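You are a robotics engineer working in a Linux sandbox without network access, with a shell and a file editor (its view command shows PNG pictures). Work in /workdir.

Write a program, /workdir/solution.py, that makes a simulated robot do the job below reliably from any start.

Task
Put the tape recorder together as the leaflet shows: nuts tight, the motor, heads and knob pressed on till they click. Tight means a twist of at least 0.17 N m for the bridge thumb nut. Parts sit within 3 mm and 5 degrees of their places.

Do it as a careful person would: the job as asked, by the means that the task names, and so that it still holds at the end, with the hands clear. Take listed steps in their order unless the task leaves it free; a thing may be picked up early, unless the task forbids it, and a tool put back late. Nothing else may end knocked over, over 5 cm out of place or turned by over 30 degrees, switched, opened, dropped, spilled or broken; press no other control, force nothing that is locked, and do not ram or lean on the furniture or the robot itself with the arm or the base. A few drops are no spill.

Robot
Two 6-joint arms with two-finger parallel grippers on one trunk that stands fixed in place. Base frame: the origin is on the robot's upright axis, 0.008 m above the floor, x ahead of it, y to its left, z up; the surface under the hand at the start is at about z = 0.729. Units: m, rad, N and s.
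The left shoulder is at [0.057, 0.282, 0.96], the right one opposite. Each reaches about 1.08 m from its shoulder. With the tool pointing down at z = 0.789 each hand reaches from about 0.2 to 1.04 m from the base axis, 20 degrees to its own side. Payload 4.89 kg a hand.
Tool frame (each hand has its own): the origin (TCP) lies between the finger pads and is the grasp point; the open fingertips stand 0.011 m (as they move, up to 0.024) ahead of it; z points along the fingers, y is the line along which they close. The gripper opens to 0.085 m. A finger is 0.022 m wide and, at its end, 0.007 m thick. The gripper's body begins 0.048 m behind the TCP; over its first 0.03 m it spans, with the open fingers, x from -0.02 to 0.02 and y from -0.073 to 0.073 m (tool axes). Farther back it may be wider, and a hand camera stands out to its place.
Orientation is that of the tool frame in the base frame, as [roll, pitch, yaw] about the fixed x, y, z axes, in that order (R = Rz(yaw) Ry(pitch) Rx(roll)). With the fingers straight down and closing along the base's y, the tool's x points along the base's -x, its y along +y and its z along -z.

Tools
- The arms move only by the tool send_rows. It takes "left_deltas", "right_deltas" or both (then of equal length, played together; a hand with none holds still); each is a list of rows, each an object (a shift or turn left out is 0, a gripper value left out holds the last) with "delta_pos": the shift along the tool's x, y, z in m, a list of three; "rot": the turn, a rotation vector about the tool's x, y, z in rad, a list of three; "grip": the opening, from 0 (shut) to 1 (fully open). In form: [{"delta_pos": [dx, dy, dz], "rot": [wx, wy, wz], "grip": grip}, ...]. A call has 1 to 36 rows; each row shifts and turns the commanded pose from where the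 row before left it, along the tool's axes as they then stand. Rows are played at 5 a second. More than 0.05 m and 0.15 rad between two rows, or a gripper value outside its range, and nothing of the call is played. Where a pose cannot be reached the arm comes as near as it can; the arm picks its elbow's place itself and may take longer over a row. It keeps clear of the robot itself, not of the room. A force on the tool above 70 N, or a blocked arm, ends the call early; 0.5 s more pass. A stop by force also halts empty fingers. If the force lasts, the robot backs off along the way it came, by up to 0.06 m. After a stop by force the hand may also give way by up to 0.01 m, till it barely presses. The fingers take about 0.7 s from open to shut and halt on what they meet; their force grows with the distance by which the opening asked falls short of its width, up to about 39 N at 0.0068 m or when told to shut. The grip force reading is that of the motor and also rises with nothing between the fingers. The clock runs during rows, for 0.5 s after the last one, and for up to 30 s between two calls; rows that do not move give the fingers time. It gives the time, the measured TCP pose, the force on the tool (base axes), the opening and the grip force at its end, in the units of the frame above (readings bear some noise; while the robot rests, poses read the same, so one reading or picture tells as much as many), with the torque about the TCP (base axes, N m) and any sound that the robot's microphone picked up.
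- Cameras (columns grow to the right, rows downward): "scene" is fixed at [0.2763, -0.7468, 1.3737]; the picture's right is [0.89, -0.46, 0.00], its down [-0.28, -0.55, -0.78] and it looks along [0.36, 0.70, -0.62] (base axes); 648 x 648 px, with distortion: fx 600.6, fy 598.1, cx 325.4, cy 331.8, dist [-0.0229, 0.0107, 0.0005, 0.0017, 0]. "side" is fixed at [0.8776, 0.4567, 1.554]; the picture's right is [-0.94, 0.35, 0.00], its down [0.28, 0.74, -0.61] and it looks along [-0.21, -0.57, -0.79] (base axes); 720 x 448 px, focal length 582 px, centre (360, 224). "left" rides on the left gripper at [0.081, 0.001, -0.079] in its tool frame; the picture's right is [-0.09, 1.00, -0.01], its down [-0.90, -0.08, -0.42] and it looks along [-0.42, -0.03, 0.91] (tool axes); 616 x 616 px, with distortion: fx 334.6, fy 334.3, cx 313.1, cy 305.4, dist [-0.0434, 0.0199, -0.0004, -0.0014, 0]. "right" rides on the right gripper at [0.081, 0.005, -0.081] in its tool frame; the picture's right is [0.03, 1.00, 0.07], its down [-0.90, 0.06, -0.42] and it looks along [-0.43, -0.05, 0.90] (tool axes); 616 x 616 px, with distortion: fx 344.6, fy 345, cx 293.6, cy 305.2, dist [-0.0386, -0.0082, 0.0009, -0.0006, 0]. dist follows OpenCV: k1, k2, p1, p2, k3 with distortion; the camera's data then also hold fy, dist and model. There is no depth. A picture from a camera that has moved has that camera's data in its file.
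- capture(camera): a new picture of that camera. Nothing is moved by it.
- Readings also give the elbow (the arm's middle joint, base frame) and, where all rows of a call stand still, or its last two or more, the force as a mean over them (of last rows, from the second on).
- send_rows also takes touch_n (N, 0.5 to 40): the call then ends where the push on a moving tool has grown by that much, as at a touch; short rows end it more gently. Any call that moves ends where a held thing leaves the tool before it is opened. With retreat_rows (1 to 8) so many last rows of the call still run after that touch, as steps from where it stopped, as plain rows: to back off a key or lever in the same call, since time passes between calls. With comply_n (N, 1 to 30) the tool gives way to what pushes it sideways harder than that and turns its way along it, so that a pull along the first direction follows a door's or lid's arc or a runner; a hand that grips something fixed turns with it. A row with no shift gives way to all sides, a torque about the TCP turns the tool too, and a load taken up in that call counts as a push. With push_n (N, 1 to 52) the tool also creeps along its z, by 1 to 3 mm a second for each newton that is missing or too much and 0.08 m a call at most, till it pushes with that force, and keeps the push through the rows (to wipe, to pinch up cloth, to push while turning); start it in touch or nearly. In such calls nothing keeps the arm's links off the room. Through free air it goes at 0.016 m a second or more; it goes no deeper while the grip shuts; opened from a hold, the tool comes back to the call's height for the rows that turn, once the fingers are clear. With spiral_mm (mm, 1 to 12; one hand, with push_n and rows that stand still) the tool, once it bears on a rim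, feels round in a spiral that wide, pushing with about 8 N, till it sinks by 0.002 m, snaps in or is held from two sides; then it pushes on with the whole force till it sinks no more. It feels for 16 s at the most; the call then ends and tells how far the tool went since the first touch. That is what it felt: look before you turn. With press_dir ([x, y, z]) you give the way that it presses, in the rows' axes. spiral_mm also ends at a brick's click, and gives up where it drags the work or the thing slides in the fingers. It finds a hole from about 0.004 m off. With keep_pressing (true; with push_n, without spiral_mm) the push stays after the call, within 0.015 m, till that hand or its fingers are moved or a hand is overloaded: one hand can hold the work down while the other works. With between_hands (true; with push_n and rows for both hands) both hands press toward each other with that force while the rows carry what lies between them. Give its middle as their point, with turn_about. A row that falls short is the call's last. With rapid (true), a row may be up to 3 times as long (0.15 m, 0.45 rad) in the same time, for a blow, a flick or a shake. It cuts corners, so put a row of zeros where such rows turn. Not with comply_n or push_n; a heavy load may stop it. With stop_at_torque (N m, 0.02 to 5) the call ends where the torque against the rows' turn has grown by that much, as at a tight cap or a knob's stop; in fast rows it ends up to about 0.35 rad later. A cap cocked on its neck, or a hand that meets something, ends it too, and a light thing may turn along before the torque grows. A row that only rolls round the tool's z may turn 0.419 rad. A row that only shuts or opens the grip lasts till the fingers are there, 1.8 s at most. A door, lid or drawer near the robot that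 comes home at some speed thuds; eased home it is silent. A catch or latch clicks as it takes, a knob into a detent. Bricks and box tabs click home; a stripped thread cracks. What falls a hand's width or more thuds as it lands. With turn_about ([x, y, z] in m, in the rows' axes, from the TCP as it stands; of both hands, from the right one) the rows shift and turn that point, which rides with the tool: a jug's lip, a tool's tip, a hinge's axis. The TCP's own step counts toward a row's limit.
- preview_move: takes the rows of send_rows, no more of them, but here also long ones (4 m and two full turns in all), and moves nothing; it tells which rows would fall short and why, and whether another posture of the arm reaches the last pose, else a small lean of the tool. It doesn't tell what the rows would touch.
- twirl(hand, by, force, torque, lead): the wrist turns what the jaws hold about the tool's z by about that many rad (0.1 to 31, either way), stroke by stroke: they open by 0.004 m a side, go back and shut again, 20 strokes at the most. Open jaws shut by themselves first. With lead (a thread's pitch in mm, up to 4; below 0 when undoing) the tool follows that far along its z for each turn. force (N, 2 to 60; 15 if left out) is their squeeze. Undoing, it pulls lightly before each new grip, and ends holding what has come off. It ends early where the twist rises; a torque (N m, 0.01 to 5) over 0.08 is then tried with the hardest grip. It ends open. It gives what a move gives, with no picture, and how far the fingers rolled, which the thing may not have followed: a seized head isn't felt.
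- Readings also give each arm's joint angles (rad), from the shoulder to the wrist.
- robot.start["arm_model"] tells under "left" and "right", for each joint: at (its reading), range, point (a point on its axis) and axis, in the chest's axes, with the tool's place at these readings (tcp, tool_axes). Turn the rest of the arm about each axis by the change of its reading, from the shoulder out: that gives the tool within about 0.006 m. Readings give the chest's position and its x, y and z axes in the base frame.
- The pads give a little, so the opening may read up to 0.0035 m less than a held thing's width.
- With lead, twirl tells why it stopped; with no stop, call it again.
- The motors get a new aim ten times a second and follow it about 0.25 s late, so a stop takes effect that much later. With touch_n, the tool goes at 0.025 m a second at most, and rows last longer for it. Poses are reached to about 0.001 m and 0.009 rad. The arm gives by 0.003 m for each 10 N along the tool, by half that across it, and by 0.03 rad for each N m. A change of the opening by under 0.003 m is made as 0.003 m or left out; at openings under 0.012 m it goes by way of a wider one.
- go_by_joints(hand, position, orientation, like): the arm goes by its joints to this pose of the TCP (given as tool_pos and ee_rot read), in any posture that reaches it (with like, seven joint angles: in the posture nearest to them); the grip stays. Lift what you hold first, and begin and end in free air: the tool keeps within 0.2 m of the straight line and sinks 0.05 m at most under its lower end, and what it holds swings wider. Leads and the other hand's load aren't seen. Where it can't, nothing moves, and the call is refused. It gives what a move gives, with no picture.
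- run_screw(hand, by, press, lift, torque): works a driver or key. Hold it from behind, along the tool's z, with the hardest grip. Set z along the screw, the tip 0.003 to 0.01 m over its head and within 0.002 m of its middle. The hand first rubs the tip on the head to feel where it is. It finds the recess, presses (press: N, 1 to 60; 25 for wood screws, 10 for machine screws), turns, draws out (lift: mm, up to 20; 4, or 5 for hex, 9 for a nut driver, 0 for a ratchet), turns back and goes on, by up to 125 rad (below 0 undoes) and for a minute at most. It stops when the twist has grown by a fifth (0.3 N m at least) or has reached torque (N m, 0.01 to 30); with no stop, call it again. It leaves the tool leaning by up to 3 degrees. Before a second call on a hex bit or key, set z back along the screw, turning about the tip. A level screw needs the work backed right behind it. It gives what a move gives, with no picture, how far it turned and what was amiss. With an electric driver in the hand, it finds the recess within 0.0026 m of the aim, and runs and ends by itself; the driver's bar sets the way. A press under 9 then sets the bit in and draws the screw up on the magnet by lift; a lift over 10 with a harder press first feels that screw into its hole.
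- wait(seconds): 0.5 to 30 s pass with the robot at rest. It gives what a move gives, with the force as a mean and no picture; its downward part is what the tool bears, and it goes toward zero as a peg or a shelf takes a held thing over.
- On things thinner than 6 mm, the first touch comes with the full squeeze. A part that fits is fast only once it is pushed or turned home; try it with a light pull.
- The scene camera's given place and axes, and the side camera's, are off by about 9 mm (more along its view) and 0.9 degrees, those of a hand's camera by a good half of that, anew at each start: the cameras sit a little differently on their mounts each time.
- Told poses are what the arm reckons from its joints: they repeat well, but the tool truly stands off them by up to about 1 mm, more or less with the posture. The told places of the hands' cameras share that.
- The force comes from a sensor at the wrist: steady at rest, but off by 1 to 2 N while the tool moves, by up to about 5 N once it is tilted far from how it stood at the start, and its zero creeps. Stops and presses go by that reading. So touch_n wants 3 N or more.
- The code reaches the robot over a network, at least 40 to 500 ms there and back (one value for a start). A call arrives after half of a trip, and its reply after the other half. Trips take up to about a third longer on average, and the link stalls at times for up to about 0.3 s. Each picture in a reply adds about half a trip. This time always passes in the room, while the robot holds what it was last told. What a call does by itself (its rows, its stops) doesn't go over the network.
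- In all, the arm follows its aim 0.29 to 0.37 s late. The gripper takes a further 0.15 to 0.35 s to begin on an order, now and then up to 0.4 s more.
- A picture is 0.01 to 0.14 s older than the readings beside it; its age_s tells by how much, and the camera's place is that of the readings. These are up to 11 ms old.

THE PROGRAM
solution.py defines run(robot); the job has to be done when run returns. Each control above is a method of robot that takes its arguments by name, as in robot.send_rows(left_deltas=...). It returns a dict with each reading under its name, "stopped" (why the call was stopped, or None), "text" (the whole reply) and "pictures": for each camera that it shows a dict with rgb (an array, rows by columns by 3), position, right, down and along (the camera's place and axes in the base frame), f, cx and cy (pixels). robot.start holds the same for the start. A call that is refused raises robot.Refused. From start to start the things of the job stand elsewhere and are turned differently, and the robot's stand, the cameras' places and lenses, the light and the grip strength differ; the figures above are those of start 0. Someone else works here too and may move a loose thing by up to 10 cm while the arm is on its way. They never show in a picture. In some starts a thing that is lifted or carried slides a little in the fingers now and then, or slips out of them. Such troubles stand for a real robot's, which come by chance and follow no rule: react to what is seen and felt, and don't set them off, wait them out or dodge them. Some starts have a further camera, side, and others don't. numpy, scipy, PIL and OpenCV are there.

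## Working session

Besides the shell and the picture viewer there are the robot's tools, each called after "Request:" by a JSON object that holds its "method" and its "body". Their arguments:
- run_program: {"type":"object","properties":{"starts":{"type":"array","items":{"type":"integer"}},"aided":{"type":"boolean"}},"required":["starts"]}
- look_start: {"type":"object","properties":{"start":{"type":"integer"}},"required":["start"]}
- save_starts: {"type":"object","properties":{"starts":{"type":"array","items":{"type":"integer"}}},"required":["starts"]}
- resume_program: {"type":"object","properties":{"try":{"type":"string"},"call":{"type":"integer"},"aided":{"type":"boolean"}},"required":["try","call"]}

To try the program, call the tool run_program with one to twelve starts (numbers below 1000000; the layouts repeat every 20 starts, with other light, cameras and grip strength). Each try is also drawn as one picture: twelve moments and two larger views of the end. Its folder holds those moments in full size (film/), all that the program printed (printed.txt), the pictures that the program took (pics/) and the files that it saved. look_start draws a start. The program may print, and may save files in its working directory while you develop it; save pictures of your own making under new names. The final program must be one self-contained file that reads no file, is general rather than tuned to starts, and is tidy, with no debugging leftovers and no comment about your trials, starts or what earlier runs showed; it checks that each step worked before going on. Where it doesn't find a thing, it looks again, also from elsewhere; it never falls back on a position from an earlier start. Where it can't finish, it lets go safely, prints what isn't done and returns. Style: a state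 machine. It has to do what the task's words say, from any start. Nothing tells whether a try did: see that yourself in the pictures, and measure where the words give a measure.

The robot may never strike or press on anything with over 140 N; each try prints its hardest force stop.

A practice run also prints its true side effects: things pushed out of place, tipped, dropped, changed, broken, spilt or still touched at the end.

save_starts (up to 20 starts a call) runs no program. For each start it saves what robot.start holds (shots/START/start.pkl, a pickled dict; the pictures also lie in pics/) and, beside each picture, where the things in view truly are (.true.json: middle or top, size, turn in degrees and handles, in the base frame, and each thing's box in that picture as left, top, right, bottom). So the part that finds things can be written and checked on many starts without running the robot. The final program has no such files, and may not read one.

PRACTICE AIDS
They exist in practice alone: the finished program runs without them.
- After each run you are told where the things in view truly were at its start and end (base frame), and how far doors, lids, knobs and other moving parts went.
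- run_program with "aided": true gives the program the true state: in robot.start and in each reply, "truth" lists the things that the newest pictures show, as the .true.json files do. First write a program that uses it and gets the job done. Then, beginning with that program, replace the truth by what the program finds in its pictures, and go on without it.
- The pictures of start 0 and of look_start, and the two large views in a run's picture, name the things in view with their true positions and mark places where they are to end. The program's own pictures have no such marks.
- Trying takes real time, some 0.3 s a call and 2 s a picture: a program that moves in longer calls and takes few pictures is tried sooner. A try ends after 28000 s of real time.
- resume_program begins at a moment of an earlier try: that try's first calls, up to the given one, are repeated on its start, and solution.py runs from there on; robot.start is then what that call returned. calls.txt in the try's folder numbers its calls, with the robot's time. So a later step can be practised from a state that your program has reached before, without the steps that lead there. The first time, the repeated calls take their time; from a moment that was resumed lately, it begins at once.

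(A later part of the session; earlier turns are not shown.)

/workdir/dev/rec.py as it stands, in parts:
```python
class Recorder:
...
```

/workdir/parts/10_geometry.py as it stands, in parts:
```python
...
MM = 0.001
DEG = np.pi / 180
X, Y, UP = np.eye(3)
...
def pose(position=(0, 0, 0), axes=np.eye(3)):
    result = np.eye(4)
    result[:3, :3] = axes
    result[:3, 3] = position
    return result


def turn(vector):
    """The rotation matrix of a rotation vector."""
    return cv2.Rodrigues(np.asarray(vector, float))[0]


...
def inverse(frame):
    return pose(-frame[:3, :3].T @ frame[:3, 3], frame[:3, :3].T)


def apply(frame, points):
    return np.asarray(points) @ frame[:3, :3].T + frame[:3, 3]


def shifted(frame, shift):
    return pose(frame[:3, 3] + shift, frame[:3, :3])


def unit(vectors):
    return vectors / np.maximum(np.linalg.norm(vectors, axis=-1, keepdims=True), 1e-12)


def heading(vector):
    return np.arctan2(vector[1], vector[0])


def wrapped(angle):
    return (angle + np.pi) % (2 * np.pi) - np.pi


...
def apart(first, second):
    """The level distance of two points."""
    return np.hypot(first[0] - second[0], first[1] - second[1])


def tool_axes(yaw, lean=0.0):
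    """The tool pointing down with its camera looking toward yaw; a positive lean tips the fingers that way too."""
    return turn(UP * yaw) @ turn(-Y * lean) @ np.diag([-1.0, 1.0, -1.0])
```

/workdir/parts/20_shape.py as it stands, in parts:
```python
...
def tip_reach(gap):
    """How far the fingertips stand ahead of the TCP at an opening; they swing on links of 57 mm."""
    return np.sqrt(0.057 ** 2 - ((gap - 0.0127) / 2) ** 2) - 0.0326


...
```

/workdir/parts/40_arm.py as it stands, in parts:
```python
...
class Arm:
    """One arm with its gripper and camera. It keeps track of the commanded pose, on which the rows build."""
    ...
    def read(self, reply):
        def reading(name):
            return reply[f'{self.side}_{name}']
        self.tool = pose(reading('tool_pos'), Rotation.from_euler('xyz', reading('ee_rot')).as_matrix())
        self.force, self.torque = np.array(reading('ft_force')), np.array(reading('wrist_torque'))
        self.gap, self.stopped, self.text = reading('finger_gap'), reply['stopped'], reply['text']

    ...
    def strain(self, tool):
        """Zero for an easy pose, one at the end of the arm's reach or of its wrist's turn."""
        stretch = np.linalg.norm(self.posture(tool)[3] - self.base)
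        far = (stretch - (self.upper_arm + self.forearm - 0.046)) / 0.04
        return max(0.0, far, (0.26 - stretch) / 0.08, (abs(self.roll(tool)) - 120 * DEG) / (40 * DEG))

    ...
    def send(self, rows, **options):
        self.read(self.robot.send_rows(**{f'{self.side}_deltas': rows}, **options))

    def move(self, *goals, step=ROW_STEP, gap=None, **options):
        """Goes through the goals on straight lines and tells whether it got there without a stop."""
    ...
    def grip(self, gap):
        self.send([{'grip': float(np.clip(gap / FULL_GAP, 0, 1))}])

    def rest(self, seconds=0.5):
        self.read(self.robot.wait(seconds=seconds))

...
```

```bash
cd /workdir && cat > dev/mech.py <<'EOF'

class View:
    def __init__(self,*a): pass
np.set_printoptions(precision=4,suppress=True,linewidth=200)
S=.9223;Z=.7292
CASE=pose((.6756,-.1621,Z),turn(UP*-93.21*DEG))
def at(x,y,z): return apply(CASE,np.array([x,y-.4,z])*S*MM)
def brief(a,tag):
    keep=[l for l in a.text.split('\n') if not any(l.startswith(k) for k in('left_','right_','chest','time:','left ','right '))]
    print(tag,'pos',a.tool[:3,3],'F',a.force,'T',a.torque,'gap',a.gap,'stop',a.stopped,'|',' / '.join(keep)[:400])
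def truth(robot,name,near=None,cam='scene'):
    ts=[t for t in robot.capture(camera=cam)['truth'] if name in t['name']]
    if near is not None: ts.sort(key=lambda t:apart(t['centre'],near))
    print('  truth',[(t['name'],t['centre'],t['yaw'],t['tilt'],t['foot_top_z']) for t in ts[:1]])
    return ts[0] if ts else None
def high(T,z=Z+.16): return pose((T[0,3],T[1,3],max(z,T[2,3])),T[:3,:3])
def pick(a,c,tip,yaw,width,extra=.02):
    T=pose((c[0],c[1],Z+tip+tip_reach(width)),tool_axes(yaw))
    a.move(high(a.aim),high(T),shifted(T,UP*.03),gap=min(width+extra,.085));a.move(T,step=.01);a.grip(max(0,width-.009));brief(a,'gripped')
    a.move(high(T));a.rest();brief(a,'lifted')
def put(a,c,tip,yaw,width,above,err=(0,0,0),touch=5):
    T=pose(np.array(c)+UP*(tip+tip_reach(width))+err,tool_axes(yaw))
    a.move(high(T),shifted(T,UP*(above+.02)));a.move(shifted(T,UP*above),step=.01)
    a.move(shifted(T,-UP*.003),step=.003,touch_n=touch);brief(a,'put short by %.1f mm'%((a.tool[2,3]-T[2,3])*1000))
    return T
def free(a,width):
    a.grip(width+.008);a.move(shifted(a.aim,UP*.03),step=.01);a.move(high(a.aim))
def still(n=3): return [{'delta_pos':[0,0,0]}]*n
def park(a): a.move(high(a.aim),pose((.5,a.sign*.55,Z+.3),tool_axes(0)))
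def resync(a):
    a.aim=pose(a.tool[:3,3],a.aim[:3,:3])
EOF
cat > dev/e1.py <<'EOF'
def run(robot):
    robot=Recorder(robot)
    L,R=[Arm(robot,s) for s in('left','right')]
    park(R)
    def find(a,name,c,yaw=0):
        a.move(high(a.aim),pose((c[0],c[1],Z+.16),tool_axes(yaw)),pose((c[0],c[1],Z+.07),tool_axes(yaw)),gap=.085);a.rest(1)
        return truth(robot,name,c,a.side)
    t=find(L,'flywheel',(.513,.063))
    pick(L,t['centre'],.002,0,.0493)
    put(L,at(34,-26,33),.002,0,.0493,.018);print(L.text)
    truth(robot,'flywheel',cam='left');free(L,.0493);truth(robot,'flywheel',cam='left')
    t=find(L,'motor',(.673,.205))
    h=wrapped(t['yaw']*DEG+np.pi);ax=np.array([np.cos(h)*np.sin(82*DEG),np.sin(h)*np.sin(82*DEG),np.cos(82*DEG)])
    c=np.array(t['centre']);foot=c-ax*19.3*MM*S
    side=np.cross(UP,unit(ax*[1,1,0]))
    M=pose(foot,np.column_stack([np.cross(side,ax),side,ax]))
    A=tool_axes(h+np.pi,35*DEG)
    g=apply(M,UP*31*MM*S)
    T=pose(g-A[:,2]*(tip_reach(.0125)-.004)+ax*.006,A)
    print('strain',L.strain(T))
    L.move(high(L.aim),shifted(T,-A[:,2]*.12),shifted(T,-A[:,2]*.03),gap=.04);L.move(T,step=.005,touch_n=5);brief(L,'at motor');L.grip(.003);brief(L,'gripped')
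    L.move(shifted(T,UP*.08));truth(robot,'motor',cam='left')
    U=pose((foot[0],foot[1],Z),turn(UP*h))
    T2=U@inverse(M)@T
    L.move(shifted(T2,UP*.08),shifted(T2,UP*.015));truth(robot,'motor',cam='left');L.move(shifted(T2,-UP*.005),step=.002,touch_n=3);brief(L,'set %.1f'%((L.tool-T2)[2,3]*1000))
    L.grip(.04);L.move(shifted(L.aim,UP*.1))
    t=find(L,'motor',foot)
    pick(L,t['centre'],.024,0,.0125)
    T=put(L,at(-28,-4,10),.024,0,.0125,.03)
    L.send(still(10),push_n=48);brief(L,'push short %.1f'%((L.tool-T)[2,3]*1000));print(L.text);truth(robot,'motor',cam='left')
    L.send(still(2));brief(L,'after');resync(L)
    free(L,.0125);brief(L,'up %s'%(L.aim[:3,3]));truth(robot,'motor',cam='left')
    for c,x,e in(((.591,.211),-50.1,.0),((.503,-.004),50.1,.0012)):
        t=find(L,'platter',c)
        pick(L,t['centre'],.002,0,.0363)
        T=put(L,at(x,42.4,33),.002,0,.0363,.042,(e,0,0))
        if L.tool[2,3]-T[2,3]>.003:
            L.send(still(3),push_n=10,spiral_mm=4);brief(L,'spiral short %.1f'%((L.tool-T)[2,3]*1000));resync(L)
        free(L,.0363);brief(L,'up %s'%(L.aim[:3,3]));truth(robot,'platter',at(x,42.4,33),cam='left')
    park(L)
    t=find(R,'idler',(.606,-.342))
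    pick(R,t['centre'],.002,0,.0277)
    T=put(R,at(-6.4,-11.55,33),.002,67*DEG,.0277,.04)
    if R.tool[2,3]-T[2,3]>.003:
        R.send(still(3),push_n=10,spiral_mm=4);brief(R,'spiral short %.1f'%((R.tool-T)[2,3]*1000));resync(R)
    free(R,.0277);truth(robot,'idler',cam='right');park(R)
    print('calls',robot.count)
EOF
cat parts/10_geometry.py parts/20_shape.py parts/40_arm.py dev/rec.py dev/mech.py dev/e1.py > solution.py
```

```text
(no output)
```

Request:
{"method": "run_program", "body": {"starts": [0], "aided": true}}

```text
start 0: the program ran to its end; ended at 195 s after 98 calls; force stops 0; side effects: none; picture: runs/008_start0/film.png
truly, at the start (base frame, m): tape recorder case middle [0.676, -0.162, 0.762], turned -93.0 degrees; capstan flywheel middle [0.513, 0.063, 0.749], turned -39.0 degrees; idler wheel middle [0.606, -0.342, 0.735], turned -169.0 degrees; reel platter middle [0.591, 0.211, 0.737], turned -2.0 degrees; reel platter middle [0.503, -0.004, 0.737], turned 64.0 degrees; head bridge middle [0.794, 0.11, 0.738], turned 4.0 degrees; pinch roller middle [0.497, -0.397, 0.735], turned -3.0 degrees; tape guide middle [0.486, -0.158, 0.736], turned 28.0 degrees; tape guide middle [0.562, -0.231, 0.736], turned 146.0 degrees; full tape reel middle [0.804, -0.007, 0.735], turned -10.0 degrees; empty tape reel middle [0.615, 0.019, 0.735], turned 39.0 degrees; tape motor middle [0.673, 0.205, 0.743], turned 108.0 degrees; bridge thumb nut middle [0.584, 0.155, 0.736], turned -109.0 degrees; bridge thumb nut middle [0.52, -0.23, 0.736], turned 69.0 degrees; erase head middle [0.812, -0.319, 0.735], turned 160.0 degrees; play head middle [0.615, 0.095, 0.735], turned 7.0 degrees
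truly, at the end (base frame, m): tape recorder case middle [0.675, -0.162, 0.762], turned -93.0 degrees; capstan flywheel middle [0.649, -0.192, 0.78], turned -34.0 degrees; idler wheel middle [0.664, -0.156, 0.767], turned -102.0 degrees; reel platter middle [0.735, -0.113, 0.778], turned -17.0 degrees; reel platter middle [0.504, -0.009, 0.737], turned 64.0 degrees; head bridge middle [0.794, 0.11, 0.738], turned 4.0 degrees; pinch roller middle [0.497, -0.397, 0.735], turned -3.0 degrees; tape guide middle [0.486, -0.158, 0.736], turned 28.0 degrees; tape guide middle [0.562, -0.231, 0.736], turned 146.0 degrees; full tape reel middle [0.804, -0.007, 0.735], turned -10.0 degrees; empty tape reel middle [0.615, 0.019, 0.735], turned 39.0 degrees; tape motor middle [0.671, 0.191, 0.743], turned 148.0 degrees; bridge thumb nut middle [0.584, 0.155, 0.736], turned -109.0 degrees; bridge thumb nut middle [0.52, -0.23, 0.736], turned 69.0 degrees; erase head middle [0.812, -0.319, 0.735], turned 160.0 degrees; play head middle [0.615, 0.095, 0.735], turned 7.0 degrees
 (left hand): it sank and bears again, or is held from two sides; the commanded pose is now the measured one | the left tool went since the first touch: [0.0103, 0.0, -0.0158] / stopped in row 3 (left hand): it sank and bears again, or is held from two sides; the commanded pose is now the measured one
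up [ 0.729  -0.113   0.8892] pos [ 0.7326 -0.1138  0.8885] F [ 0.4  0.  -1.1] T [-0.01  0.06 -0.01] gap 0.0448 stop None | 
  truth [('reel platter', [0.735, -0.113, 0.778], -17.0, 55, [0.756, 0.801])]
  truth [('reel platter', [0.503, -0.004, 0.737], 64.0, 0, [0.729, 0.746])]
gripped pos [ 0.5007 -0.0096  0.7643] F [-2.5  0.8  9.3] T [ 0.01 -0.03 -0.01] gap 0.0281 stop None | 
lifted pos [ 0.505  -0.0092  0.8967] F [ 1.1 -0.3 -0.9] T [ 0.03  0.15 -0.02] gap 0.0278 stop None | 
put short by 40.0 mm pos [ 0.7102 -0.2057  0.8248] F [ 0.8 -0.5 -0.4] T [0.08 0.11 0.  ] gap 0.0278 stop None | 
spiral short -1.0 pos [ 0.7105 -0.2005  0.7838] F [-4.2 -1.5  7.4] T [-0.12  0.2  -0.07] gap 0.0281 stop None | the left tool went since the first touch: [0.0014, 0.005, 0.0011]
up [ 0.7105 -0.2005  0.8892] pos [ 0.715  -0.1982  0.8858] F [ 0.9 -0.1 -0.6] T [ 0.01  0.12 -0.02] gap 0.0448 stop None | 
  truth [('reel platter', [0.735, -0.113, 0.778], -17.0, 55, [0.756, 0.801])]
  truth [('idler wheel', [0.606, -0.342, 0.735], -169.0, 0, [0.729, 0.74])]
gripped pos [ 0.6066 -0.3419  0.7548] F [0.  0.2 1.2] T [-0.04  0.01  0.02] gap 0.0274 stop None | 
lifted pos [ 0.6061 -0.3416  0.8887] F [0.1 0.2 0. ] T [-0.03  0.02  0.  ] gap 0.0274 stop None | 
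put short by 9.3 mm pos [ 0.6649 -0.1555  0.7948] F [0.  0.1 0.5] T [-0.03  0.    0.  ] gap 0.0274 stop stopped in row 13 (right hand): the force on the tool changed by as much as was asked; the commanded pose now lies on the row's line, as far along as the tool got | stopped in row 13 (right hand): the force on the tool changed by as much as was asked; the commanded pose now lies on the row's line, as far along as the tool got
spiral short -1.6 pos [ 0.6642 -0.1556  0.7839] F [-0.4  0.5  1.9] T [-0.11  0.    0.01] gap 0.0274 stop stopped in row 3 (right hand): it sank and bears again, or is held from two sides; the commanded pose is now the measured one | the right tool went since the first touch: [-0.0006, -0.0002, 0.0] / stopped in row 3 (right hand): it sank and bears again, or is held from two sides; the commanded pose is now the measured one
  truth [('idler wheel', [0.664, -0.156, 0.767], -102.0, 0, [0.761, 0.773])]
calls 98
```

```bash
cd /workdir && head -75 runs/008_start0/printed.txt | cut -c1-330 | grep -v '^right_\|^chest\|elbow\|joint'
```

```text
  truth [('capstan flywheel', [0.513, 0.063, 0.749], -39.0, 0, [0.729, 0.768])]
gripped pos [0.5132 0.0629 0.7528] F [ 0.4 -0.7 -0.5] T [0.01 0.06 0.01] gap 0.0496 stop None | 
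lifted pos [0.5129 0.0631 0.8893] F [ 0.6 -0.3 -3. ] T [ 0.04  0.08 -0.01] gap 0.0496 stop None | 
put short by 9.6 mm pos [ 0.6498 -0.1915  0.7926] F [ 0.   0.4 -2.3] T [0.03 0.02 0.01] gap 0.0496 stop stopped in row 6 (left hand): the force on the tool changed by as much as was asked; the commanded pose now lies on the row's line, as far along as the tool got | stopped in row 6 (left hand): the force on the tool changed by 
time: 20.0
left_tool_pos: [0.6498, -0.1915, 0.7926]
left_ee_rot: [3.141, 0.0, -3.142]
left_ft_force: [0.0, 0.4, -2.3]
left_wrist_torque: [0.03, 0.02, 0.01]
left_finger_gap: 0.0496
left_finger_force: 34.7
stopped in row 6 (left hand): the force on the tool changed by as much as was asked; the commanded pose now lies on the row's line, as far along as the tool got
  truth [('capstan flywheel', [0.65, -0.191, 0.788], -39.0, 1, [0.768, 0.808])]
  truth [('capstan flywheel', [0.649, -0.192, 0.78], -35.0, 0, [0.761, 0.799])]
  truth [('tape motor', [0.673, 0.205, 0.743], 108.0, 82, [0.726, 0.76])]
strain 0.18073243768417235
at motor pos [0.6824 0.1785 0.7618] F [ 0.5  2.  -0.4] T [-0.22  0.09  0.15] gap 0.04 stop None | 
gripped pos [0.6825 0.1785 0.7618] F [ 0.4  2.2 -0.3] T [-0.23  0.04  0.13] gap 0.0129 stop None | 
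  truth [('tape motor', [0.672, 0.205, 0.823], 85.0, 82, [0.805, 0.841])]
  truth [('tape motor', [0.667, 0.223, 0.761], 104.0, 1, [0.743, 0.78])]
set -0.2 pos [0.6628 0.2362 0.7775] F [-0.1 -2.5  2.1] T [0.52 0.02 0.01] gap 0.0129 stop stopped in row 10 (left hand): the force on the tool changed by as much as was asked; the commanded pose now lies on the row's line, as far along as the tool got | stopped in row 10 (left hand): the force on the tool changed by as much as w
  truth [('tape motor', [0.667, 0.225, 0.747], 105.0, 9, [0.726, 0.767])]
gripped pos [0.6671 0.2249 0.778 ] F [ 0.4 -0.3 -0.7] T [0.03 0.06 0.01] gap 0.0129 stop None | 
lifted pos [0.6671 0.2252 0.8892] F [ 0.7 -0.5 -0.5] T [ 0.05  0.08 -0.01] gap 0.0033 stop None | 
put short by -2.8 mm pos [ 0.6727 -0.1361  0.784 ] F [ 1.3 -0.2  0.2] T [0.03 0.17 0.  ] gap 0.0033 stop None | 
push short -6.4 pos [ 0.6728 -0.1404  0.7804] F [-11.   -2.   42.4] T [ 0.01 -0.16  0.06] gap 0.0067 stop None | 
time: 72.3
left_tool_pos: [0.6728, -0.1404, 0.7804]
left_ee_rot: [-3.122, 0.021, 3.136]
left_ft_force: [-11.0, -2.0, 42.4]
left_mean force: [-10.25, 2.01, 38.93]
left_wrist_torque: [0.01, -0.16, 0.06]
left_finger_gap: 0.0067
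left_finger_force: 34.7
  truth [('tape motor', [0.671, 0.191, 0.743], 148.0, 82, [0.724, 0.763])]
after pos [ 0.6729 -0.1394  0.7808] F [-8.7 -1.  36.6] T [ 0.08 -0.03  0.06] gap 0.0048 stop None | 
up [ 0.6729 -0.1394  0.8892] pos [ 0.6723 -0.1355  0.8636] F [ 0.3  0.1 -1.1] T [-0.03  0.03 -0.02] gap 0.0204 stop None | 
  truth [('tape motor', [0.671, 0.191, 0.743], 148.0, 82, [0.724, 0.763])]
  truth [('reel platter', [0.591, 0.211, 0.737], -2.0, 0, [0.729, 0.746])]
gripped pos [0.592  0.2082 0.7508] F [-13.6 -14.8  53. ] T [-1.05  0.55 -0.12] gap 0.0396 stop None | 
lifted pos [0.5914 0.2144 0.8638] F [ 0.5  0.3 -1.4] T [-0.06  0.06 -0.02] gap 0.0374 stop None | 
put short by 19.5 mm pos [ 0.718  -0.1136  0.8043] F [ 0.8 -0.4 -0.7] T [ 0.05  0.11 -0.01] gap 0.0359 stop stopped in row 6 (left hand): the force on the tool changed by as much as was asked; the commanded pose now lies on the row's line, as far along as the tool got | stopped in row 6 (left hand): the force on the tool changed
spiral short -2.6 pos [ 0.729  -0.113   0.7822] F [ 0.5 -0.4  0.1] T [ 0.08  0.05 -0.01] gap 0.0359 stop stopped in row 3 (left hand): it sank and bears again, or is held from two sides; the commanded pose is now the measured one | the left tool went since the first touch: [0.0103, 0.0, -0.0158] / stopped in row 3 (left hand): i
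up [ 0.729  -0.113   0.8892] pos [ 0.7326 -0.1138  0.8885] F [ 0.4  0.  -1.1] T [-0.01  0.06 -0.01] gap 0.0448 stop None | 
  truth [('reel platter', [0.735, -0.113, 0.778], -17.0, 55, [0.756, 0.801])]
  truth [('reel platter', [0.503, -0.004, 0.737], 64.0, 0, [0.729, 0.746])]
gripped pos [ 0.5007 -0.0096  0.7643] F [-2.5  0.8  9.3] T [ 0.01 -0.03 -0.01] gap 0.0281 stop None | 
lifted pos [ 0.505  -0.0092  0.8967] F [ 1.1 -0.3 -0.9] T [ 0.03  0.15 -0.02] gap 0.0278 stop None | 
```

View /workdir/runs/008_start0/film.png

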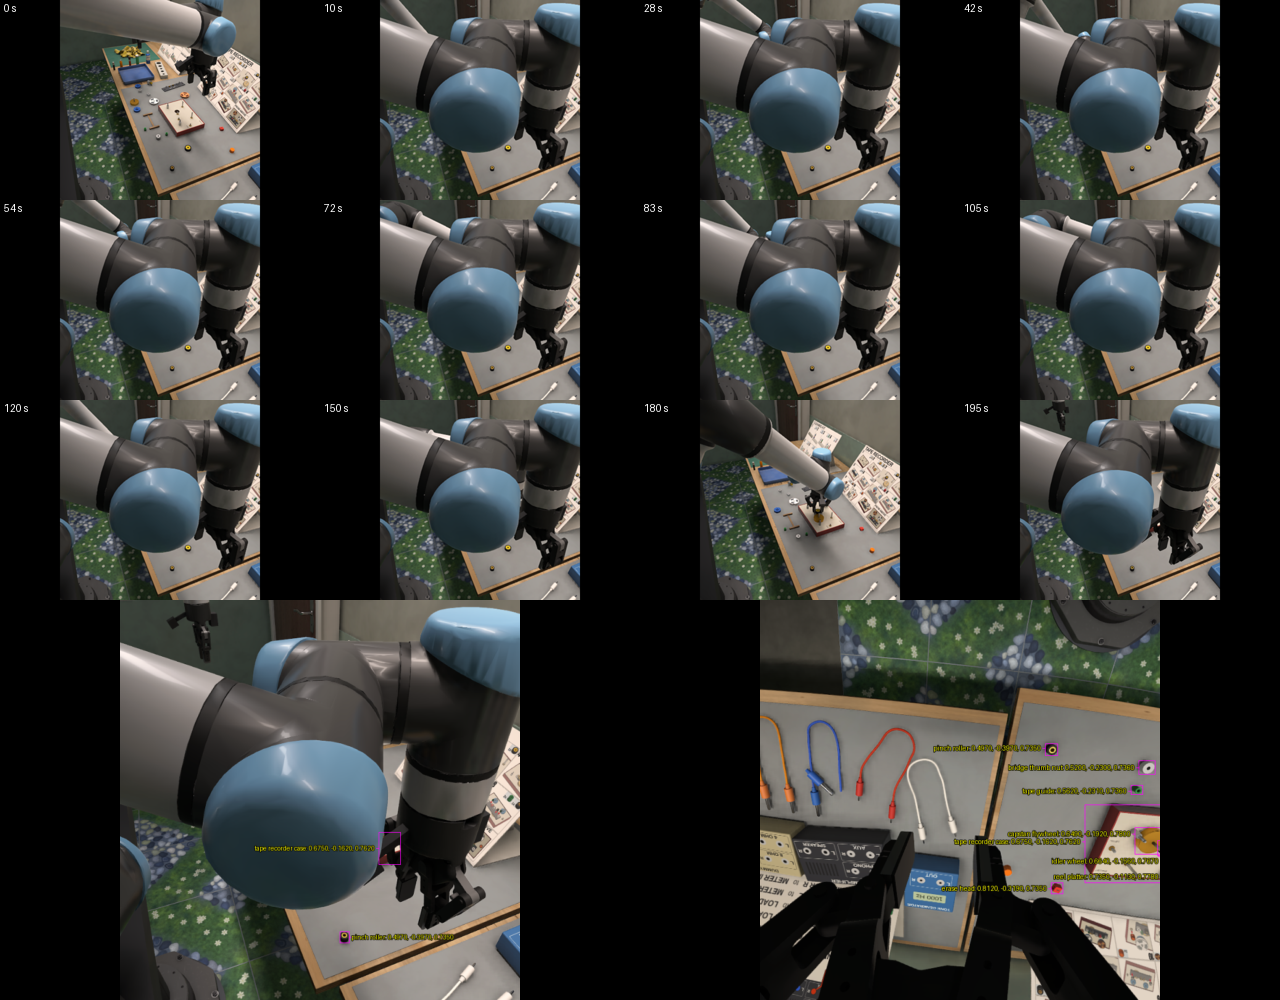

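```bash
cd /workdir && cat > dev/logs.py <<'EOF'
import pickle,cv2,numpy as np,glob
def load(run):
    if not run.startswith('runs'): run=glob.glob('runs/%s*'%run)[0] if '_' not in run else 'runs/'+run
    out=[];f=open(run+'/log.pkl','rb')
    while True:
        try: out.append(pickle.load(f))
        except (EOFError,pickle.UnpicklingError): return out
def pic(rec):
    side=rec[1]['camera'];p=dict(rec[2]['pictures'][side]);p['rgb']=cv2.imdecode(p['rgb'],1);return p
def sheet(ims,cols,name='v/a.png'):
    ims=list(ims)
    while len(ims)%cols: ims.append(ims[0]*0)
    cv2.imwrite(name,np.vstack([np.hstack(ims[k:k+cols]) for k in range(0,len(ims),cols)]))
EOF
python3 -c "
exec(open('dev/logs.py').read())
L=load('008')
ims=[]
for i,r in enumerate(L[:45]):
    if r[0]=='capture':
        im=pic(r)['rgb'][::-1,::-1,::-1][70:330,180:440];im=cv2.resize(im,(420,420),interpolation=cv2.INTER_CUBIC);cv2.putText(im,str(i),(5,20),0,.7,(0,255,0),2);ims.append(im)
    else:
        t=[l for l in r[2]['text'].split('\n') if 'sound' in l.lower() or 'thud' in l or 'left the' in l or 'click' in l]
        print(i,r[0],r[2]['time'],r[2]['left_tool_pos'],r[2]['left_finger_gap'],r[2]['left_finger_force'],t)
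sheet(ims[:8],4)
" | tail -22
```

```text
18 send_rows 28.1 [0.673, 0.205, 0.7995] 0.0851 0.0 []
19 wait 29.7 [0.673, 0.2052, 0.7992] 0.0851 0.0 []
21 send_rows 34.5 [0.6867, 0.1618, 0.7863] 0.04 0.1 []
22 send_rows 36.4 [0.6824, 0.1785, 0.7618] 0.04 0.1 []
23 send_rows 37.9 [0.6825, 0.1785, 0.7618] 0.0129 37.3 []
24 send_rows 39.0 [0.6814, 0.179, 0.8415] 0.0129 37.3 []
26 send_rows 42.5 [0.6629, 0.2365, 0.7917] 0.0129 37.6 []
28 send_rows 45.3 [0.6628, 0.2362, 0.7775] 0.0129 37.2 []
29 send_rows 46.6 [0.6628, 0.2362, 0.7775] 0.0403 0.0 []
30 send_rows 47.9 [0.6627, 0.2362, 0.8775] 0.0403 0.1 []
31 send_rows 52.4 [0.6674, 0.2218, 0.7989] 0.0851 0.1 []
32 wait 53.9 [0.6674, 0.2219, 0.7991] 0.0851 0.0 []
34 send_rows 56.0 [0.6676, 0.2253, 0.8078] 0.0326 0.1 []
35 send_rows 57.5 [0.6671, 0.225, 0.778] 0.0326 0.1 []
36 send_rows 59.0 [0.6671, 0.2249, 0.778] 0.0129 33.2 []
37 send_rows 60.3 [0.6671, 0.2253, 0.8891] 0.0033 0.1 ['stopped in row 3 (left hand): the held thing left the tool; the commanded pose is now the measured one']
38 wait 61.4 [0.6671, 0.2252, 0.8892] 0.0033 0.1 []
39 send_rows 64.3 [0.6727, -0.1358, 0.837] 0.0033 0.1 []
40 send_rows 65.5 [0.6725, -0.136, 0.8171] 0.0033 0.0 []
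41 send_rows 68.6 [0.6727, -0.1361, 0.784] 0.0033 0.0 []
42 send_rows 72.3 [0.6728, -0.1404, 0.7804] 0.0067 34.7 []
44 send_rows 73.5 [0.6729, -0.1394, 0.7808] 0.0048 14.0 []
```

View /workdir/v/a.png

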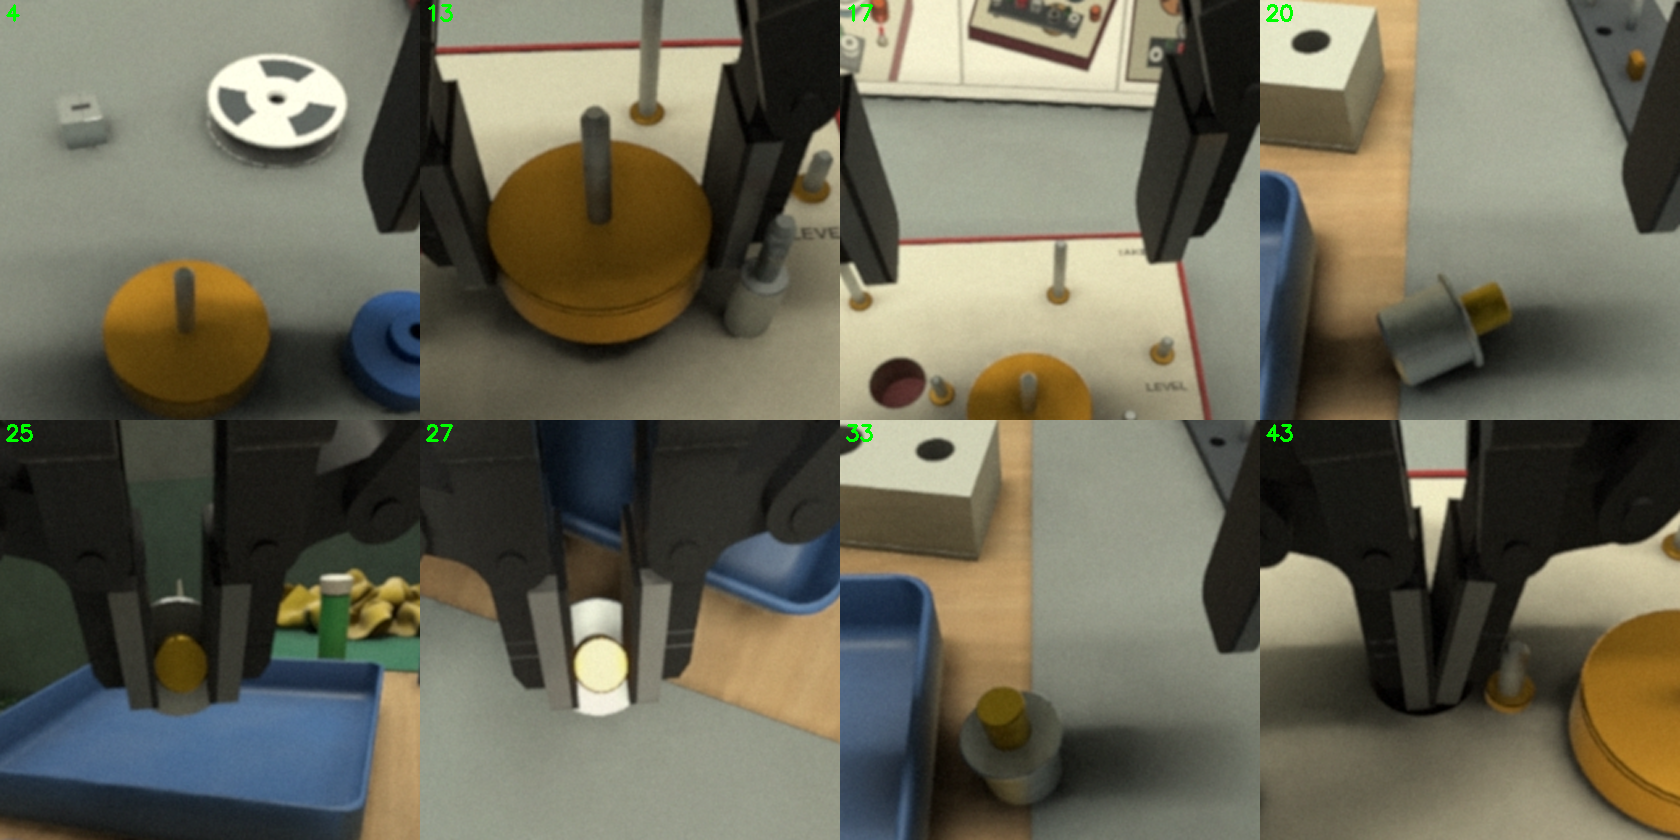

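```bash
cd /workdir && cat > dev/mech.py <<'EOF'

class View:
    def __init__(self,*a): pass
np.set_printoptions(precision=4,suppress=True,linewidth=200)
S=.9223;Z=.7292
CASE=pose((.6756,-.1621,Z),turn(UP*-93.21*DEG));CY=-93.21*DEG
def at(x,y,z): return apply(CASE,np.array([x,y-.4,z])*S*MM)
def brief(a,tag):
    keep=[l for l in a.text.split('\n') if not any(l.startswith(k) for k in('left_','right_','chest','time:','left ','right '))]
    print(a.robot.count,tag,a.tool[:3,3],'F',a.force,'T',a.torque,'gap',a.gap,'|',' / '.join(keep).replace('the force on the tool changed by as much as was asked; the commanded pose now lies on the row\'s line, as far along as the tool got','TOUCH')[:400])
def truth(robot,name,near=None,cam='scene'):
    ts=[t for t in robot.capture(camera=cam)['truth'] if name in t['name']]
    if near is not None: ts.sort(key=lambda t:apart(t['centre'],near))
    print('  truth',[(t['name'],t['centre'],t['yaw'],t['tilt'],t['foot_top_z']) for t in ts[:1]])
    return ts[0] if ts else None
def high(T,z=Z+.125): return pose((T[0,3],T[1,3],max(z,T[2,3])),T[:3,:3])
def find(a,name,c,yaw=0):
    for _ in range(3):
        a.move(high(a.aim),pose((c[0],c[1],Z+.125),tool_axes(yaw)),pose((c[0],c[1],Z+.07),tool_axes(yaw)),gap=.085);a.rest(1)
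        t=truth(a.robot,name,c,a.side)
        if apart(t['centre'],c)<.02: return t
        c=t['centre']
def pick(a,name,c,tip,yaw,width,extra=.02,off=(0,0,0)):
    for _ in range(3):
        t=find(a,name,c);c=t['centre'];y=yaw(t) if callable(yaw) else yaw
        T=pose(np.array((c[0],c[1],Z+tip+tip_reach(width)))+turn(UP*t['yaw']*DEG)@off,tool_axes(y))
        a.move(shifted(T,UP*.04),gap=min(width+extra,.085));a.move(T,step=.01);a.grip(max(0,width-.009));brief(a,'gripped '+name)
        if a.move(high(T),step=.02) and a.gap>width-.003: return
        brief(a,'LOST');resync(a)
    raise RuntimeError
def put(a,c,tip,yaw,width,above,err=(0,0,0),touch=8,slack=.002):
    T=pose(np.array(c)+UP*(tip+tip_reach(width))+err,tool_axes(yaw))
    if not a.move(high(T),shifted(T,UP*(above+.01))): brief(a,'LOST carrying');raise RuntimeError
    a.rest();a.robot.capture(camera=a.side)
    for k in range(3):
        a.move(shifted(T,-UP*.002),step=.003,touch_n=touch);brief(a,'put short %s'%((a.tool-T)[:3,3]*1000).round(1))
        if a.tool[2,3]-T[2,3]<slack: break
    else:
        a.send(still(3),push_n=10,spiral_mm=3);brief(a,'spiral short %s'%((a.tool-T)[:3,3]*1000).round(1));resync(a)
    return T
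def free(a,width):
    a.grip(width+.007);a.move(shifted(a.aim,UP*.04),step=.01);a.rest();print('  drift',((a.tool-a.aim)[:3,3]*1000).round(1))
    if np.linalg.norm((a.tool-a.aim)[:3,3])>.001: resync(a)
def press(a,c,yaw,name):
    T=pose(np.array(c)+UP*tip_reach(0),tool_axes(yaw))
    a.move(shifted(T,UP*.03),gap=0);a.grip(0);a.move(shifted(T,-UP*.002),step=.003,touch_n=4);brief(a,'touch short %.1f'%((a.tool-T)[2,3]*1000))
    for f in(8,14,20,28,36,48):
        a.send(still(4),push_n=f);brief(a,'push %d short %.1f'%(f,(a.tool-T)[2,3]*1000))
    a.move(shifted(a.aim,UP*.05));a.rest();print('  drift',((a.tool-a.aim)[:3,3]*1000).round(1));resync(a);a.grip(.06);truth(a.robot,name,c,a.side)
def still(n=3): return [{'delta_pos':[0,0,0]}]*n
def park(a): a.move(high(a.aim),pose((.4,a.sign*.45,Z+.3),tool_axes(0)))
def resync(a):
    a.aim=pose(a.tool[:3,3],a.aim[:3,:3])
def near0(y): return wrapped(2*y)/2
EOF
cat > dev/e1.py <<'EOF'
def run(robot):
    robot=Recorder(robot)
    L,R=[Arm(robot,s) for s in('left','right')]
    park(R)
    t=find(L,'motor',(.673,.205))
    for k in range(3):
        h=wrapped(t['yaw']*DEG+np.pi);ax=np.array([np.cos(h)*np.sin(82*DEG),np.sin(h)*np.sin(82*DEG),np.cos(82*DEG)])
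        c=np.array(t['centre']);foot=c-ax*19.3*MM*S
        side=np.cross(UP,unit(ax*[1,1,0]))
        M=pose(foot,np.column_stack([np.cross(side,ax),side,ax]))
        A=tool_axes(h+np.pi,35*DEG)
        g=apply(M,UP*31*MM*S)
        T=pose(g-A[:,2]*(tip_reach(.0125)-.004)+ax*.006,A)
        L.move(high(L.aim),shifted(T,-A[:,2]*.12),shifted(T,-A[:,2]*.03),gap=.04);L.move(T,step=.005,touch_n=5);L.grip(.003);brief(L,'gripped')
        U=pose((foot[0]+.03,foot[1]-.04,Z),turn(UP*h))
        T2=U@inverse(M)@T
        if L.move(shifted(T,UP*.03),shifted(T2,UP*.03),shifted(T2,UP*.015)): L.move(shifted(T2,-UP*.005),step=.002,touch_n=3)
        brief(L,'set %.1f'%((L.tool-T2)[2,3]*1000))
        L.grip(.04);truth(robot,'motor',cam='left');L.move(shifted(L.aim,UP*.1));truth(robot,'motor',cam='left')
        t=find(L,'motor',U[:3,3])
        if t['tilt']<30: break
    d=np.array(t['centre'])-U[:3,3];print('tilt way',heading(d)/DEG,d)
    pick(L,'motor',t['centre'],.0245,near0(heading(d)+np.pi/2),.0125);truth(robot,'motor',cam='left')
    put(L,at(-28,-4,10),.0245,70*DEG,.0125,.028,slack=.008);truth(robot,'motor',cam='left')
    free(L,.0125);truth(robot,'motor',cam='left')
    press(L,at(-28,-4,48.5),0,'motor')
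    pick(L,'flywheel',(.513,.063),.002,0,.0493)
    put(L,at(34,-26,33),.002,50*DEG,.0493,.018);free(L,.0493);truth(robot,'flywheel',cam='left')
    park(L)
    pick(R,'idler',(.606,-.342),.002,0,.0277)
    put(R,at(-6.4,-11.55,33),.002,67*DEG,.0277,.02);free(R,.0277);truth(robot,'idler',cam='right');park(R)
    for c,x,e in(((.591,.211),-50.1,.001),((.503,-.004),50.1,.002)):
        pick(L,'platter',c,.002,0,.0363)
        put(L,at(x,42.4,33),.002,0,.0363,.038,(e,0,0));free(L,.0363);truth(robot,'platter',at(x,42.4,33),cam='left')
    pick(L,'head bridge',(.794,.11),.0006,lambda t:t['yaw']*DEG,.0387);truth(robot,'head bridge',cam='left')
    put(L,at(0,-38,52.6),.0006,CY,.0387,.024);free(L,.0387);truth(robot,'head bridge',cam='left')
    print('calls',robot.count)
EOF
cat parts/10_geometry.py parts/20_shape.py parts/40_arm.py dev/rec.py dev/mech.py dev/e1.py > solution.py
```

```text
(no output)
```

Request:
{"method": "run_program", "body": {"starts": [0], "aided": true}}

```text
start 0: the program ran to its end; ended at 204 s after 128 calls; force stops 0; side effects: none; picture: runs/009_start0/film.png
truly, at the start (base frame, m): tape recorder case middle [0.676, -0.162, 0.762], turned -93.0 degrees; capstan flywheel middle [0.513, 0.063, 0.749], turned -39.0 degrees; idler wheel middle [0.606, -0.342, 0.735], turned -169.0 degrees; reel platter middle [0.591, 0.211, 0.737], turned -2.0 degrees; reel platter middle [0.503, -0.004, 0.737], turned 64.0 degrees; head bridge middle [0.794, 0.11, 0.738], turned 4.0 degrees; pinch roller middle [0.497, -0.397, 0.735], turned -3.0 degrees; tape guide middle [0.486, -0.158, 0.736], turned 28.0 degrees; tape guide middle [0.562, -0.231, 0.736], turned 146.0 degrees; full tape reel middle [0.804, -0.007,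 0.735], turned -10.0 degrees; empty tape reel middle [0.615, 0.019, 0.735], turned 39.0 degrees; tape motor middle [0.673, 0.205, 0.743], turned 108.0 degrees; bridge thumb nut middle [0.584, 0.155, 0.736], turned -109.0 degrees; bridge thumb nut middle [0.52, -0.23, 0.736], turned 69.0 degrees; erase head middle [0.812, -0.319, 0.735], turned 160.0 degrees; play head middle [0.615, 0.095, 0.735], turned 7.0 degrees
truly, at the end (base frame, m): tape recorder case middle [0.676, -0.162, 0.762], turned -93.0 degrees; capstan flywheel middle [0.65, -0.192, 0.78], turned 11.0 degrees; idler wheel middle [0.665, -0.155, 0.767], turned -102.0 degrees; reel platter middle [0.717, -0.117, 0.769], turned -2.0 degrees; reel platter middle [0.712, -0.21, 0.769], turned 63.0 degrees; head bridge middle [0.64, -0.16, 0.786], turned -93.0 degrees; pinch roller middle [0.497, -0.397, 0.735], turned -3.0 degrees; tape guide middle [0.486, -0.158, 0.736], turned 28.0 degrees; tape guide middle [0.562, -0.231, 0.736], turned 146.0 degrees; full tape reel middle [0.804, -0.007, 0.735], turned -10.0 degrees; empty tape reel middle [0.615, 0.019, 0.735], turned 39.0 degrees; tape motor middle [0.673, -0.136, 0.756], turned -121.0 degrees; bridge thumb nut middle [0.584, 0.155, 0.736], turned -109.0 degrees; bridge thumb nut middle [0.52, -0.23, 0.736], turned 69.0 degrees; erase head middle [0.812, -0.319, 0.735], turned 160.0 degrees; play head middle [0.615, 0.095, 0.735], turned 7.0 degrees
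.02] gap 0.0 | 
44 push 36 short -0.7 [ 0.6733 -0.1368  0.7973] F [-9.   4.8 35.3] T [0.17 0.41 0.  ] gap 0.0 | 
45 push 48 short -0.7 [ 0.6733 -0.1368  0.7973] F [-12.2   7.6  48.2] T [ 0.22  0.52 -0.01] gap 0.0 | 
  drift [  0.2  -0.7 -27.4]
  truth [('tape motor', [0.673, -0.136, 0.756], -121.0, 0, [0.738, 0.774])]
  truth [('capstan flywheel', [0.513, 0.063, 0.749], -39.0, 0, [0.729, 0.768])]
55 gripped flywheel [0.5144 0.0637 0.7519] F [-0.1 -0.3 -0.3] T [-0.13 -0.01  0.  ] gap 0.0496 | 
60 put short [0.3 0.6 0.4] [ 0.6498 -0.1914  0.7834] F [0.  0.3 1.5] T [0.02 0.04 0.  ] gap 0.0496 | 
  drift [ 0.2  0.7 -0.1]
  truth [('capstan flywheel', [0.649, -0.192, 0.78], 11.0, 0, [0.761, 0.799])]
  truth [('idler wheel', [0.606, -0.342, 0.735], -169.0, 0, [0.729, 0.74])]
71 gripped idler [ 0.6062 -0.342   0.7548] F [-0.2  0.3  1. ] T [-0.04 -0.02  0.01] gap 0.0274 | 
76 put short [0.5 0.3 1.4] [ 0.6654 -0.1553  0.7869] F [-0.2  0.6  0.9] T [-0.09 -0.05  0.  ] gap 0.0274 | stopped in row 11 (right hand): TOUCH
  drift [ 0.2  0.2 -0.3]
  truth [('idler wheel', [0.665, -0.155, 0.767], -102.0, 0, [0.761, 0.773])]
  truth [('reel platter', [0.591, 0.211, 0.737], -2.0, 0, [0.729, 0.746])]
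87 gripped platter [0.592  0.2114 0.7522] F [ 0.6 -0.9  0.8] T [ 0.07  0.09 -0.01] gap 0.0366 | 
92 put short [-0.3  0.4 -1.2] [ 0.7176 -0.1177  0.7836] F [-1.1 -1.4  3.9] T [-0.02  0.23  0.02] gap 0.0366 | 
  drift [ 0.7  0.8 -1.1]
  truth [('reel platter', [0.717, -0.117, 0.769], -2.0, 0, [0.761, 0.777])]
  truth [('reel platter', [0.503, -0.004, 0.737], 64.0, 0, [0.729, 0.746])]
102 gripped platter [ 0.5037 -0.0034  0.7532] F [ 0.8 -0.1  0.3] T [0.02 0.11 0.01] gap 0.0366 | 
107 put short [-1.5  0.  32.7] [ 0.7122 -0.2104  0.8175] F [-0.9  0.8 -1. ] T [0.03 0.12 0.01] gap 0.0366 | stopped in row 8 (left hand): TOUCH
108 put short [-1.1  0.   0.2] [ 0.7126 -0.2104  0.785 ] F [-3.7  0.2  3.4] T [0.06 0.2  0.02] gap 0.0366 | 
  drift [-0.2 -0.2  0.3]
  truth [('reel platter', [0.712, -0.21, 0.769], 63.0, 0, [0.761, 0.777])]
  truth [('head bridge', [0.794, 0.11, 0.738], 4.0, 0, [0.729, 0.748])]
118 gripped head bridge [0.7938 0.1105 0.7545] F [ 1.  -0.3  0.5] T [0.09 0.15 0.01] gap 0.0389 | 
  truth [('head bridge', [0.794, 0.111, 0.839], 4.0, 0, [0.83, 0.849])]
124 put short [-0.5  0.1  0.9] [ 0.6397 -0.16    0.8021] F [ 0.2 -0.1  6.1] T [-0.02  0.22  0.01] gap 0.0389 | 
  drift [-0.6  0.2 -0.5]
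  truth [('head bridge', [0.64, -0.16, 0.786], -93.0, 0, [0.777, 0.796])]
calls 128
```

```bash
cd /workdir && head -48 runs/009_start0/printed.txt | cut -c1-260
```

```text
  truth [('tape motor', [0.673, 0.205, 0.743], 108.0, 82, [0.726, 0.76])]
7 gripped [0.6823 0.1775 0.7625] F [ 0.6  1.8 -0.3] T [-0.2   0.06  0.13] gap 0.0129 | 
9 set 0.6 [0.6935 0.1958 0.7783] F [-0.1 -3.4  1.8] T [0.55 0.03 0.02] gap 0.0129 | stopped in row 11 (left hand): TOUCH
  truth [('tape motor', [0.698, 0.182, 0.747], 106.0, 0, [0.729, 0.765])]
  truth [('tape motor', [0.698, 0.182, 0.747], 106.0, 0, [0.729, 0.765])]
  truth [('tape motor', [0.698, 0.182, 0.747], 106.0, 0, [0.729, 0.765])]
tilt way 27.78517360019479 [0.0004 0.0002 0.0178]
  truth [('tape motor', [0.698, 0.182, 0.747], 106.0, 0, [0.729, 0.765])]
22 gripped motor [0.6979 0.1819 0.779 ] F [ 1.1 -0.2  0.3] T [0.   0.14 0.  ] gap 0.0129 | 
  truth [('tape motor', [0.698, 0.182, 0.823], 106.0, 1, [0.805, 0.841])]
28 put short [-0.4 -0.1 19.9] [ 0.6726 -0.1362  0.8072] F [ 0.4  0.  -0.1] T [0.01 0.06 0.  ] gap 0.0129 | stopped in row 9 (left hand): TOUCH
29 put short [-0.4 -0.  19.8] [ 0.6726 -0.1361  0.8071] F [ 0.2  0.4 -0.1] T [0.02 0.1  0.02] gap 0.0129 | stopped in row 3 (left hand): TOUCH
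30 put short [-0.4 -0.  19.8] [ 0.6726 -0.1361  0.8071] F [-0.1  0.2  1.1] T [0.05 0.12 0.02] gap 0.0129 | stopped in row 3 (left hand): TOUCH
31 spiral short [-0.4  0.4  1. ] [ 0.6726 -0.1357  0.7883] F [-0.1  0.1  1.1] T [0.   0.09 0.  ] gap 0.0129 | the left tool went since the first touch: [-0.0001, 0.0004, -0.0186] / stopped in row 3 (left hand): it sank and bears again, or is held from two side
  truth [('tape motor', [0.673, -0.136, 0.757], -122.0, 1, [0.739, 0.775])]
  drift [ 0.2 -0.4 -0.4]
  truth [('tape motor', [0.673, -0.136, 0.757], -121.0, 0, [0.739, 0.775])]
39 touch short 0.9 [ 0.6734 -0.1368  0.7989] F [ 0.6 -0.3  0.3] T [0.04 0.09 0.02] gap 0.0 | stopped in row 11 (left hand): TOUCH
40 push 8 short 0.7 [ 0.6735 -0.137   0.7987] F [-1.4  0.6  8.9] T [0.13 0.15 0.01] gap 0.0 | 
41 push 14 short 0.5 [ 0.6735 -0.1372  0.7985] F [-3.4  1.8 14.6] T [0.14 0.17 0.01] gap 0.0 | 
42 push 20 short -0.6 [ 0.6733 -0.1368  0.7974] F [-5.5  2.3 19.2] T [ 0.12  0.33 -0.03] gap 0.0 | heard: snap
43 push 28 short -0.7 [ 0.6733 -0.1368  0.7973] F [-6.7  3.2 27.9] T [ 0.16  0.39 -0.02] gap 0.0 | 
44 push 36 short -0.7 [ 0.6733 -0.1368  0.7973] F [-9.   4.8 35.3] T [0.17 0.41 0.  ] gap 0.0 | 
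45 push 48 short -0.7 [ 0.6733 -0.1368  0.7973] F [-12.2   7.6  48.2] T [ 0.22  0.52 -0.01] gap 0.0 | 
  drift [  0.2  -0.7 -27.4]
  truth [('tape motor', [0.673, -0.136, 0.756], -121.0, 0, [0.738, 0.774])]
  truth [('capstan flywheel', [0.513, 0.063, 0.749], -39.0, 0, [0.729, 0.768])]
55 gripped flywheel [0.5144 0.0637 0.7519] F [-0.1 -0.3 -0.3] T [-0.13 -0.01  0.  ] gap 0.0496 | 
60 put short [0.3 0.6 0.4] [ 0.6498 -0.1914  0.7834] F [0.  0.3 1.5] T [0.02 0.04 0.  ] gap 0.0496 | 
  drift [ 0.2  0.7 -0.1]
  truth [('capstan flywheel', [0.649, -0.192, 0.78], 11.0, 0, [0.761, 0.799])]
  truth [('idler wheel', [0.606, -0.342, 0.735], -169.0, 0, [0.729, 0.74])]
71 gripped idler [ 0.6062 -0.342   0.7548] F [-0.2  0.3  1. ] T [-0.04 -0.02  0.01] gap 0.0274 | 
76 put short [0.5 0.3 1.4] [ 0.6654 -0.1553  0.7869] F [-0.2  0.6  0.9] T [-0.09 -0.05  0.  ] gap 0.0274 | stopped in row 11 (right hand): TOUCH
  drift [ 0.2  0.2 -0.3]
  truth [('idler wheel', [0.665, -0.155, 0.767], -102.0, 0, [0.761, 0.773])]
  truth [('reel platter', [0.591, 0.211, 0.737], -2.0, 0, [0.729, 0.746])]
87 gripped platter [0.592  0.2114 0.7522] F [ 0.6 -0.9  0.8] T [ 0.07  0.09 -0.01] gap 0.0366 | 
92 put short [-0.3  0.4 -1.2] [ 0.7176 -0.1177  0.7836] F [-1.1 -1.4  3.9] T [-0.02  0.23  0.02] gap 0.0366 | 
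  drift [ 0.7  0.8 -1.1]
  truth [('reel platter', [0.717, -0.117, 0.769], -2.0, 0, [0.761, 0.777])]
  truth [('reel platter', [0.503, -0.004, 0.737], 64.0, 0, [0.729, 0.746])]
102 gripped platter [ 0.5037 -0.0034  0.7532] F [ 0.8 -0.1  0.3] T [0.02 0.11 0.01] gap 0.0366 | 
107 put short [-1.5  0.  32.7] [ 0.7122 -0.2104  0.8175] F [-0.9  0.8 -1. ] T [0.03 0.12 0.01] gap 0.0366 | stopped in row 8 (left hand): TOUCH
108 put short [-1.1  0.   0.2] [ 0.7126 -0.2104  0.785 ] F [-3.7  0.2  3.4] T [0.06 0.2  0.02] gap 0.0366 | 
  drift [-0.2 -0.2  0.3]
  truth [('reel platter', [0.712, -0.21, 0.769], 63.0, 0, [0.761, 0.777])]
  truth [('head bridge', [0.794, 0.11, 0.738], 4.0, 0, [0.729, 0.748])]
```

```bash
cd /workdir && tail -4 runs/009_start0/calls.txt | cut -c1-200
cat > dev/e2.py <<'EOF'
def run(robot):
    robot=Recorder(robot)
    print([k for k in robot.start])
    L,R=[Arm(robot,s) for s in('left','right')]
    def nut(a,c,x,torque):
        pick(a,'nut',c,.0065,0,.0194)
        T=put(a,at(x,-40,56.6),.0065,0,.0194,.016,touch=4,slack=.02);truth(robot,'nut',at(x,-40,56),cam=a.side)
        for k in range(8):
            a.read(robot.twirl(hand=a.side,by=6.28,lead=1.5,torque=torque));brief(a,'twirl %.1f t=%.0f'%((a.tool-T)[2,3]*1000,robot.time));truth(robot,'nut',at(x,-40,56),cam=a.side)
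            if a.stopped: break
        print(a.text)
        a.aim=a.tool.copy();free(a,.0194)
    nut(L,(.584,.155),-72,.25)
    park(L)
    nut(R,(.52,-.23),72,.25)
    print('calls',robot.count)
EOF
cat parts/10_geometry.py parts/20_shape.py parts/40_arm.py dev/rec.py dev/mech.py dev/e2.py > solution.py
```

```text
125 201.2 s send_rows
126 202.9 s send_rows
127 204.0 s wait
128 204.1 s capture
```

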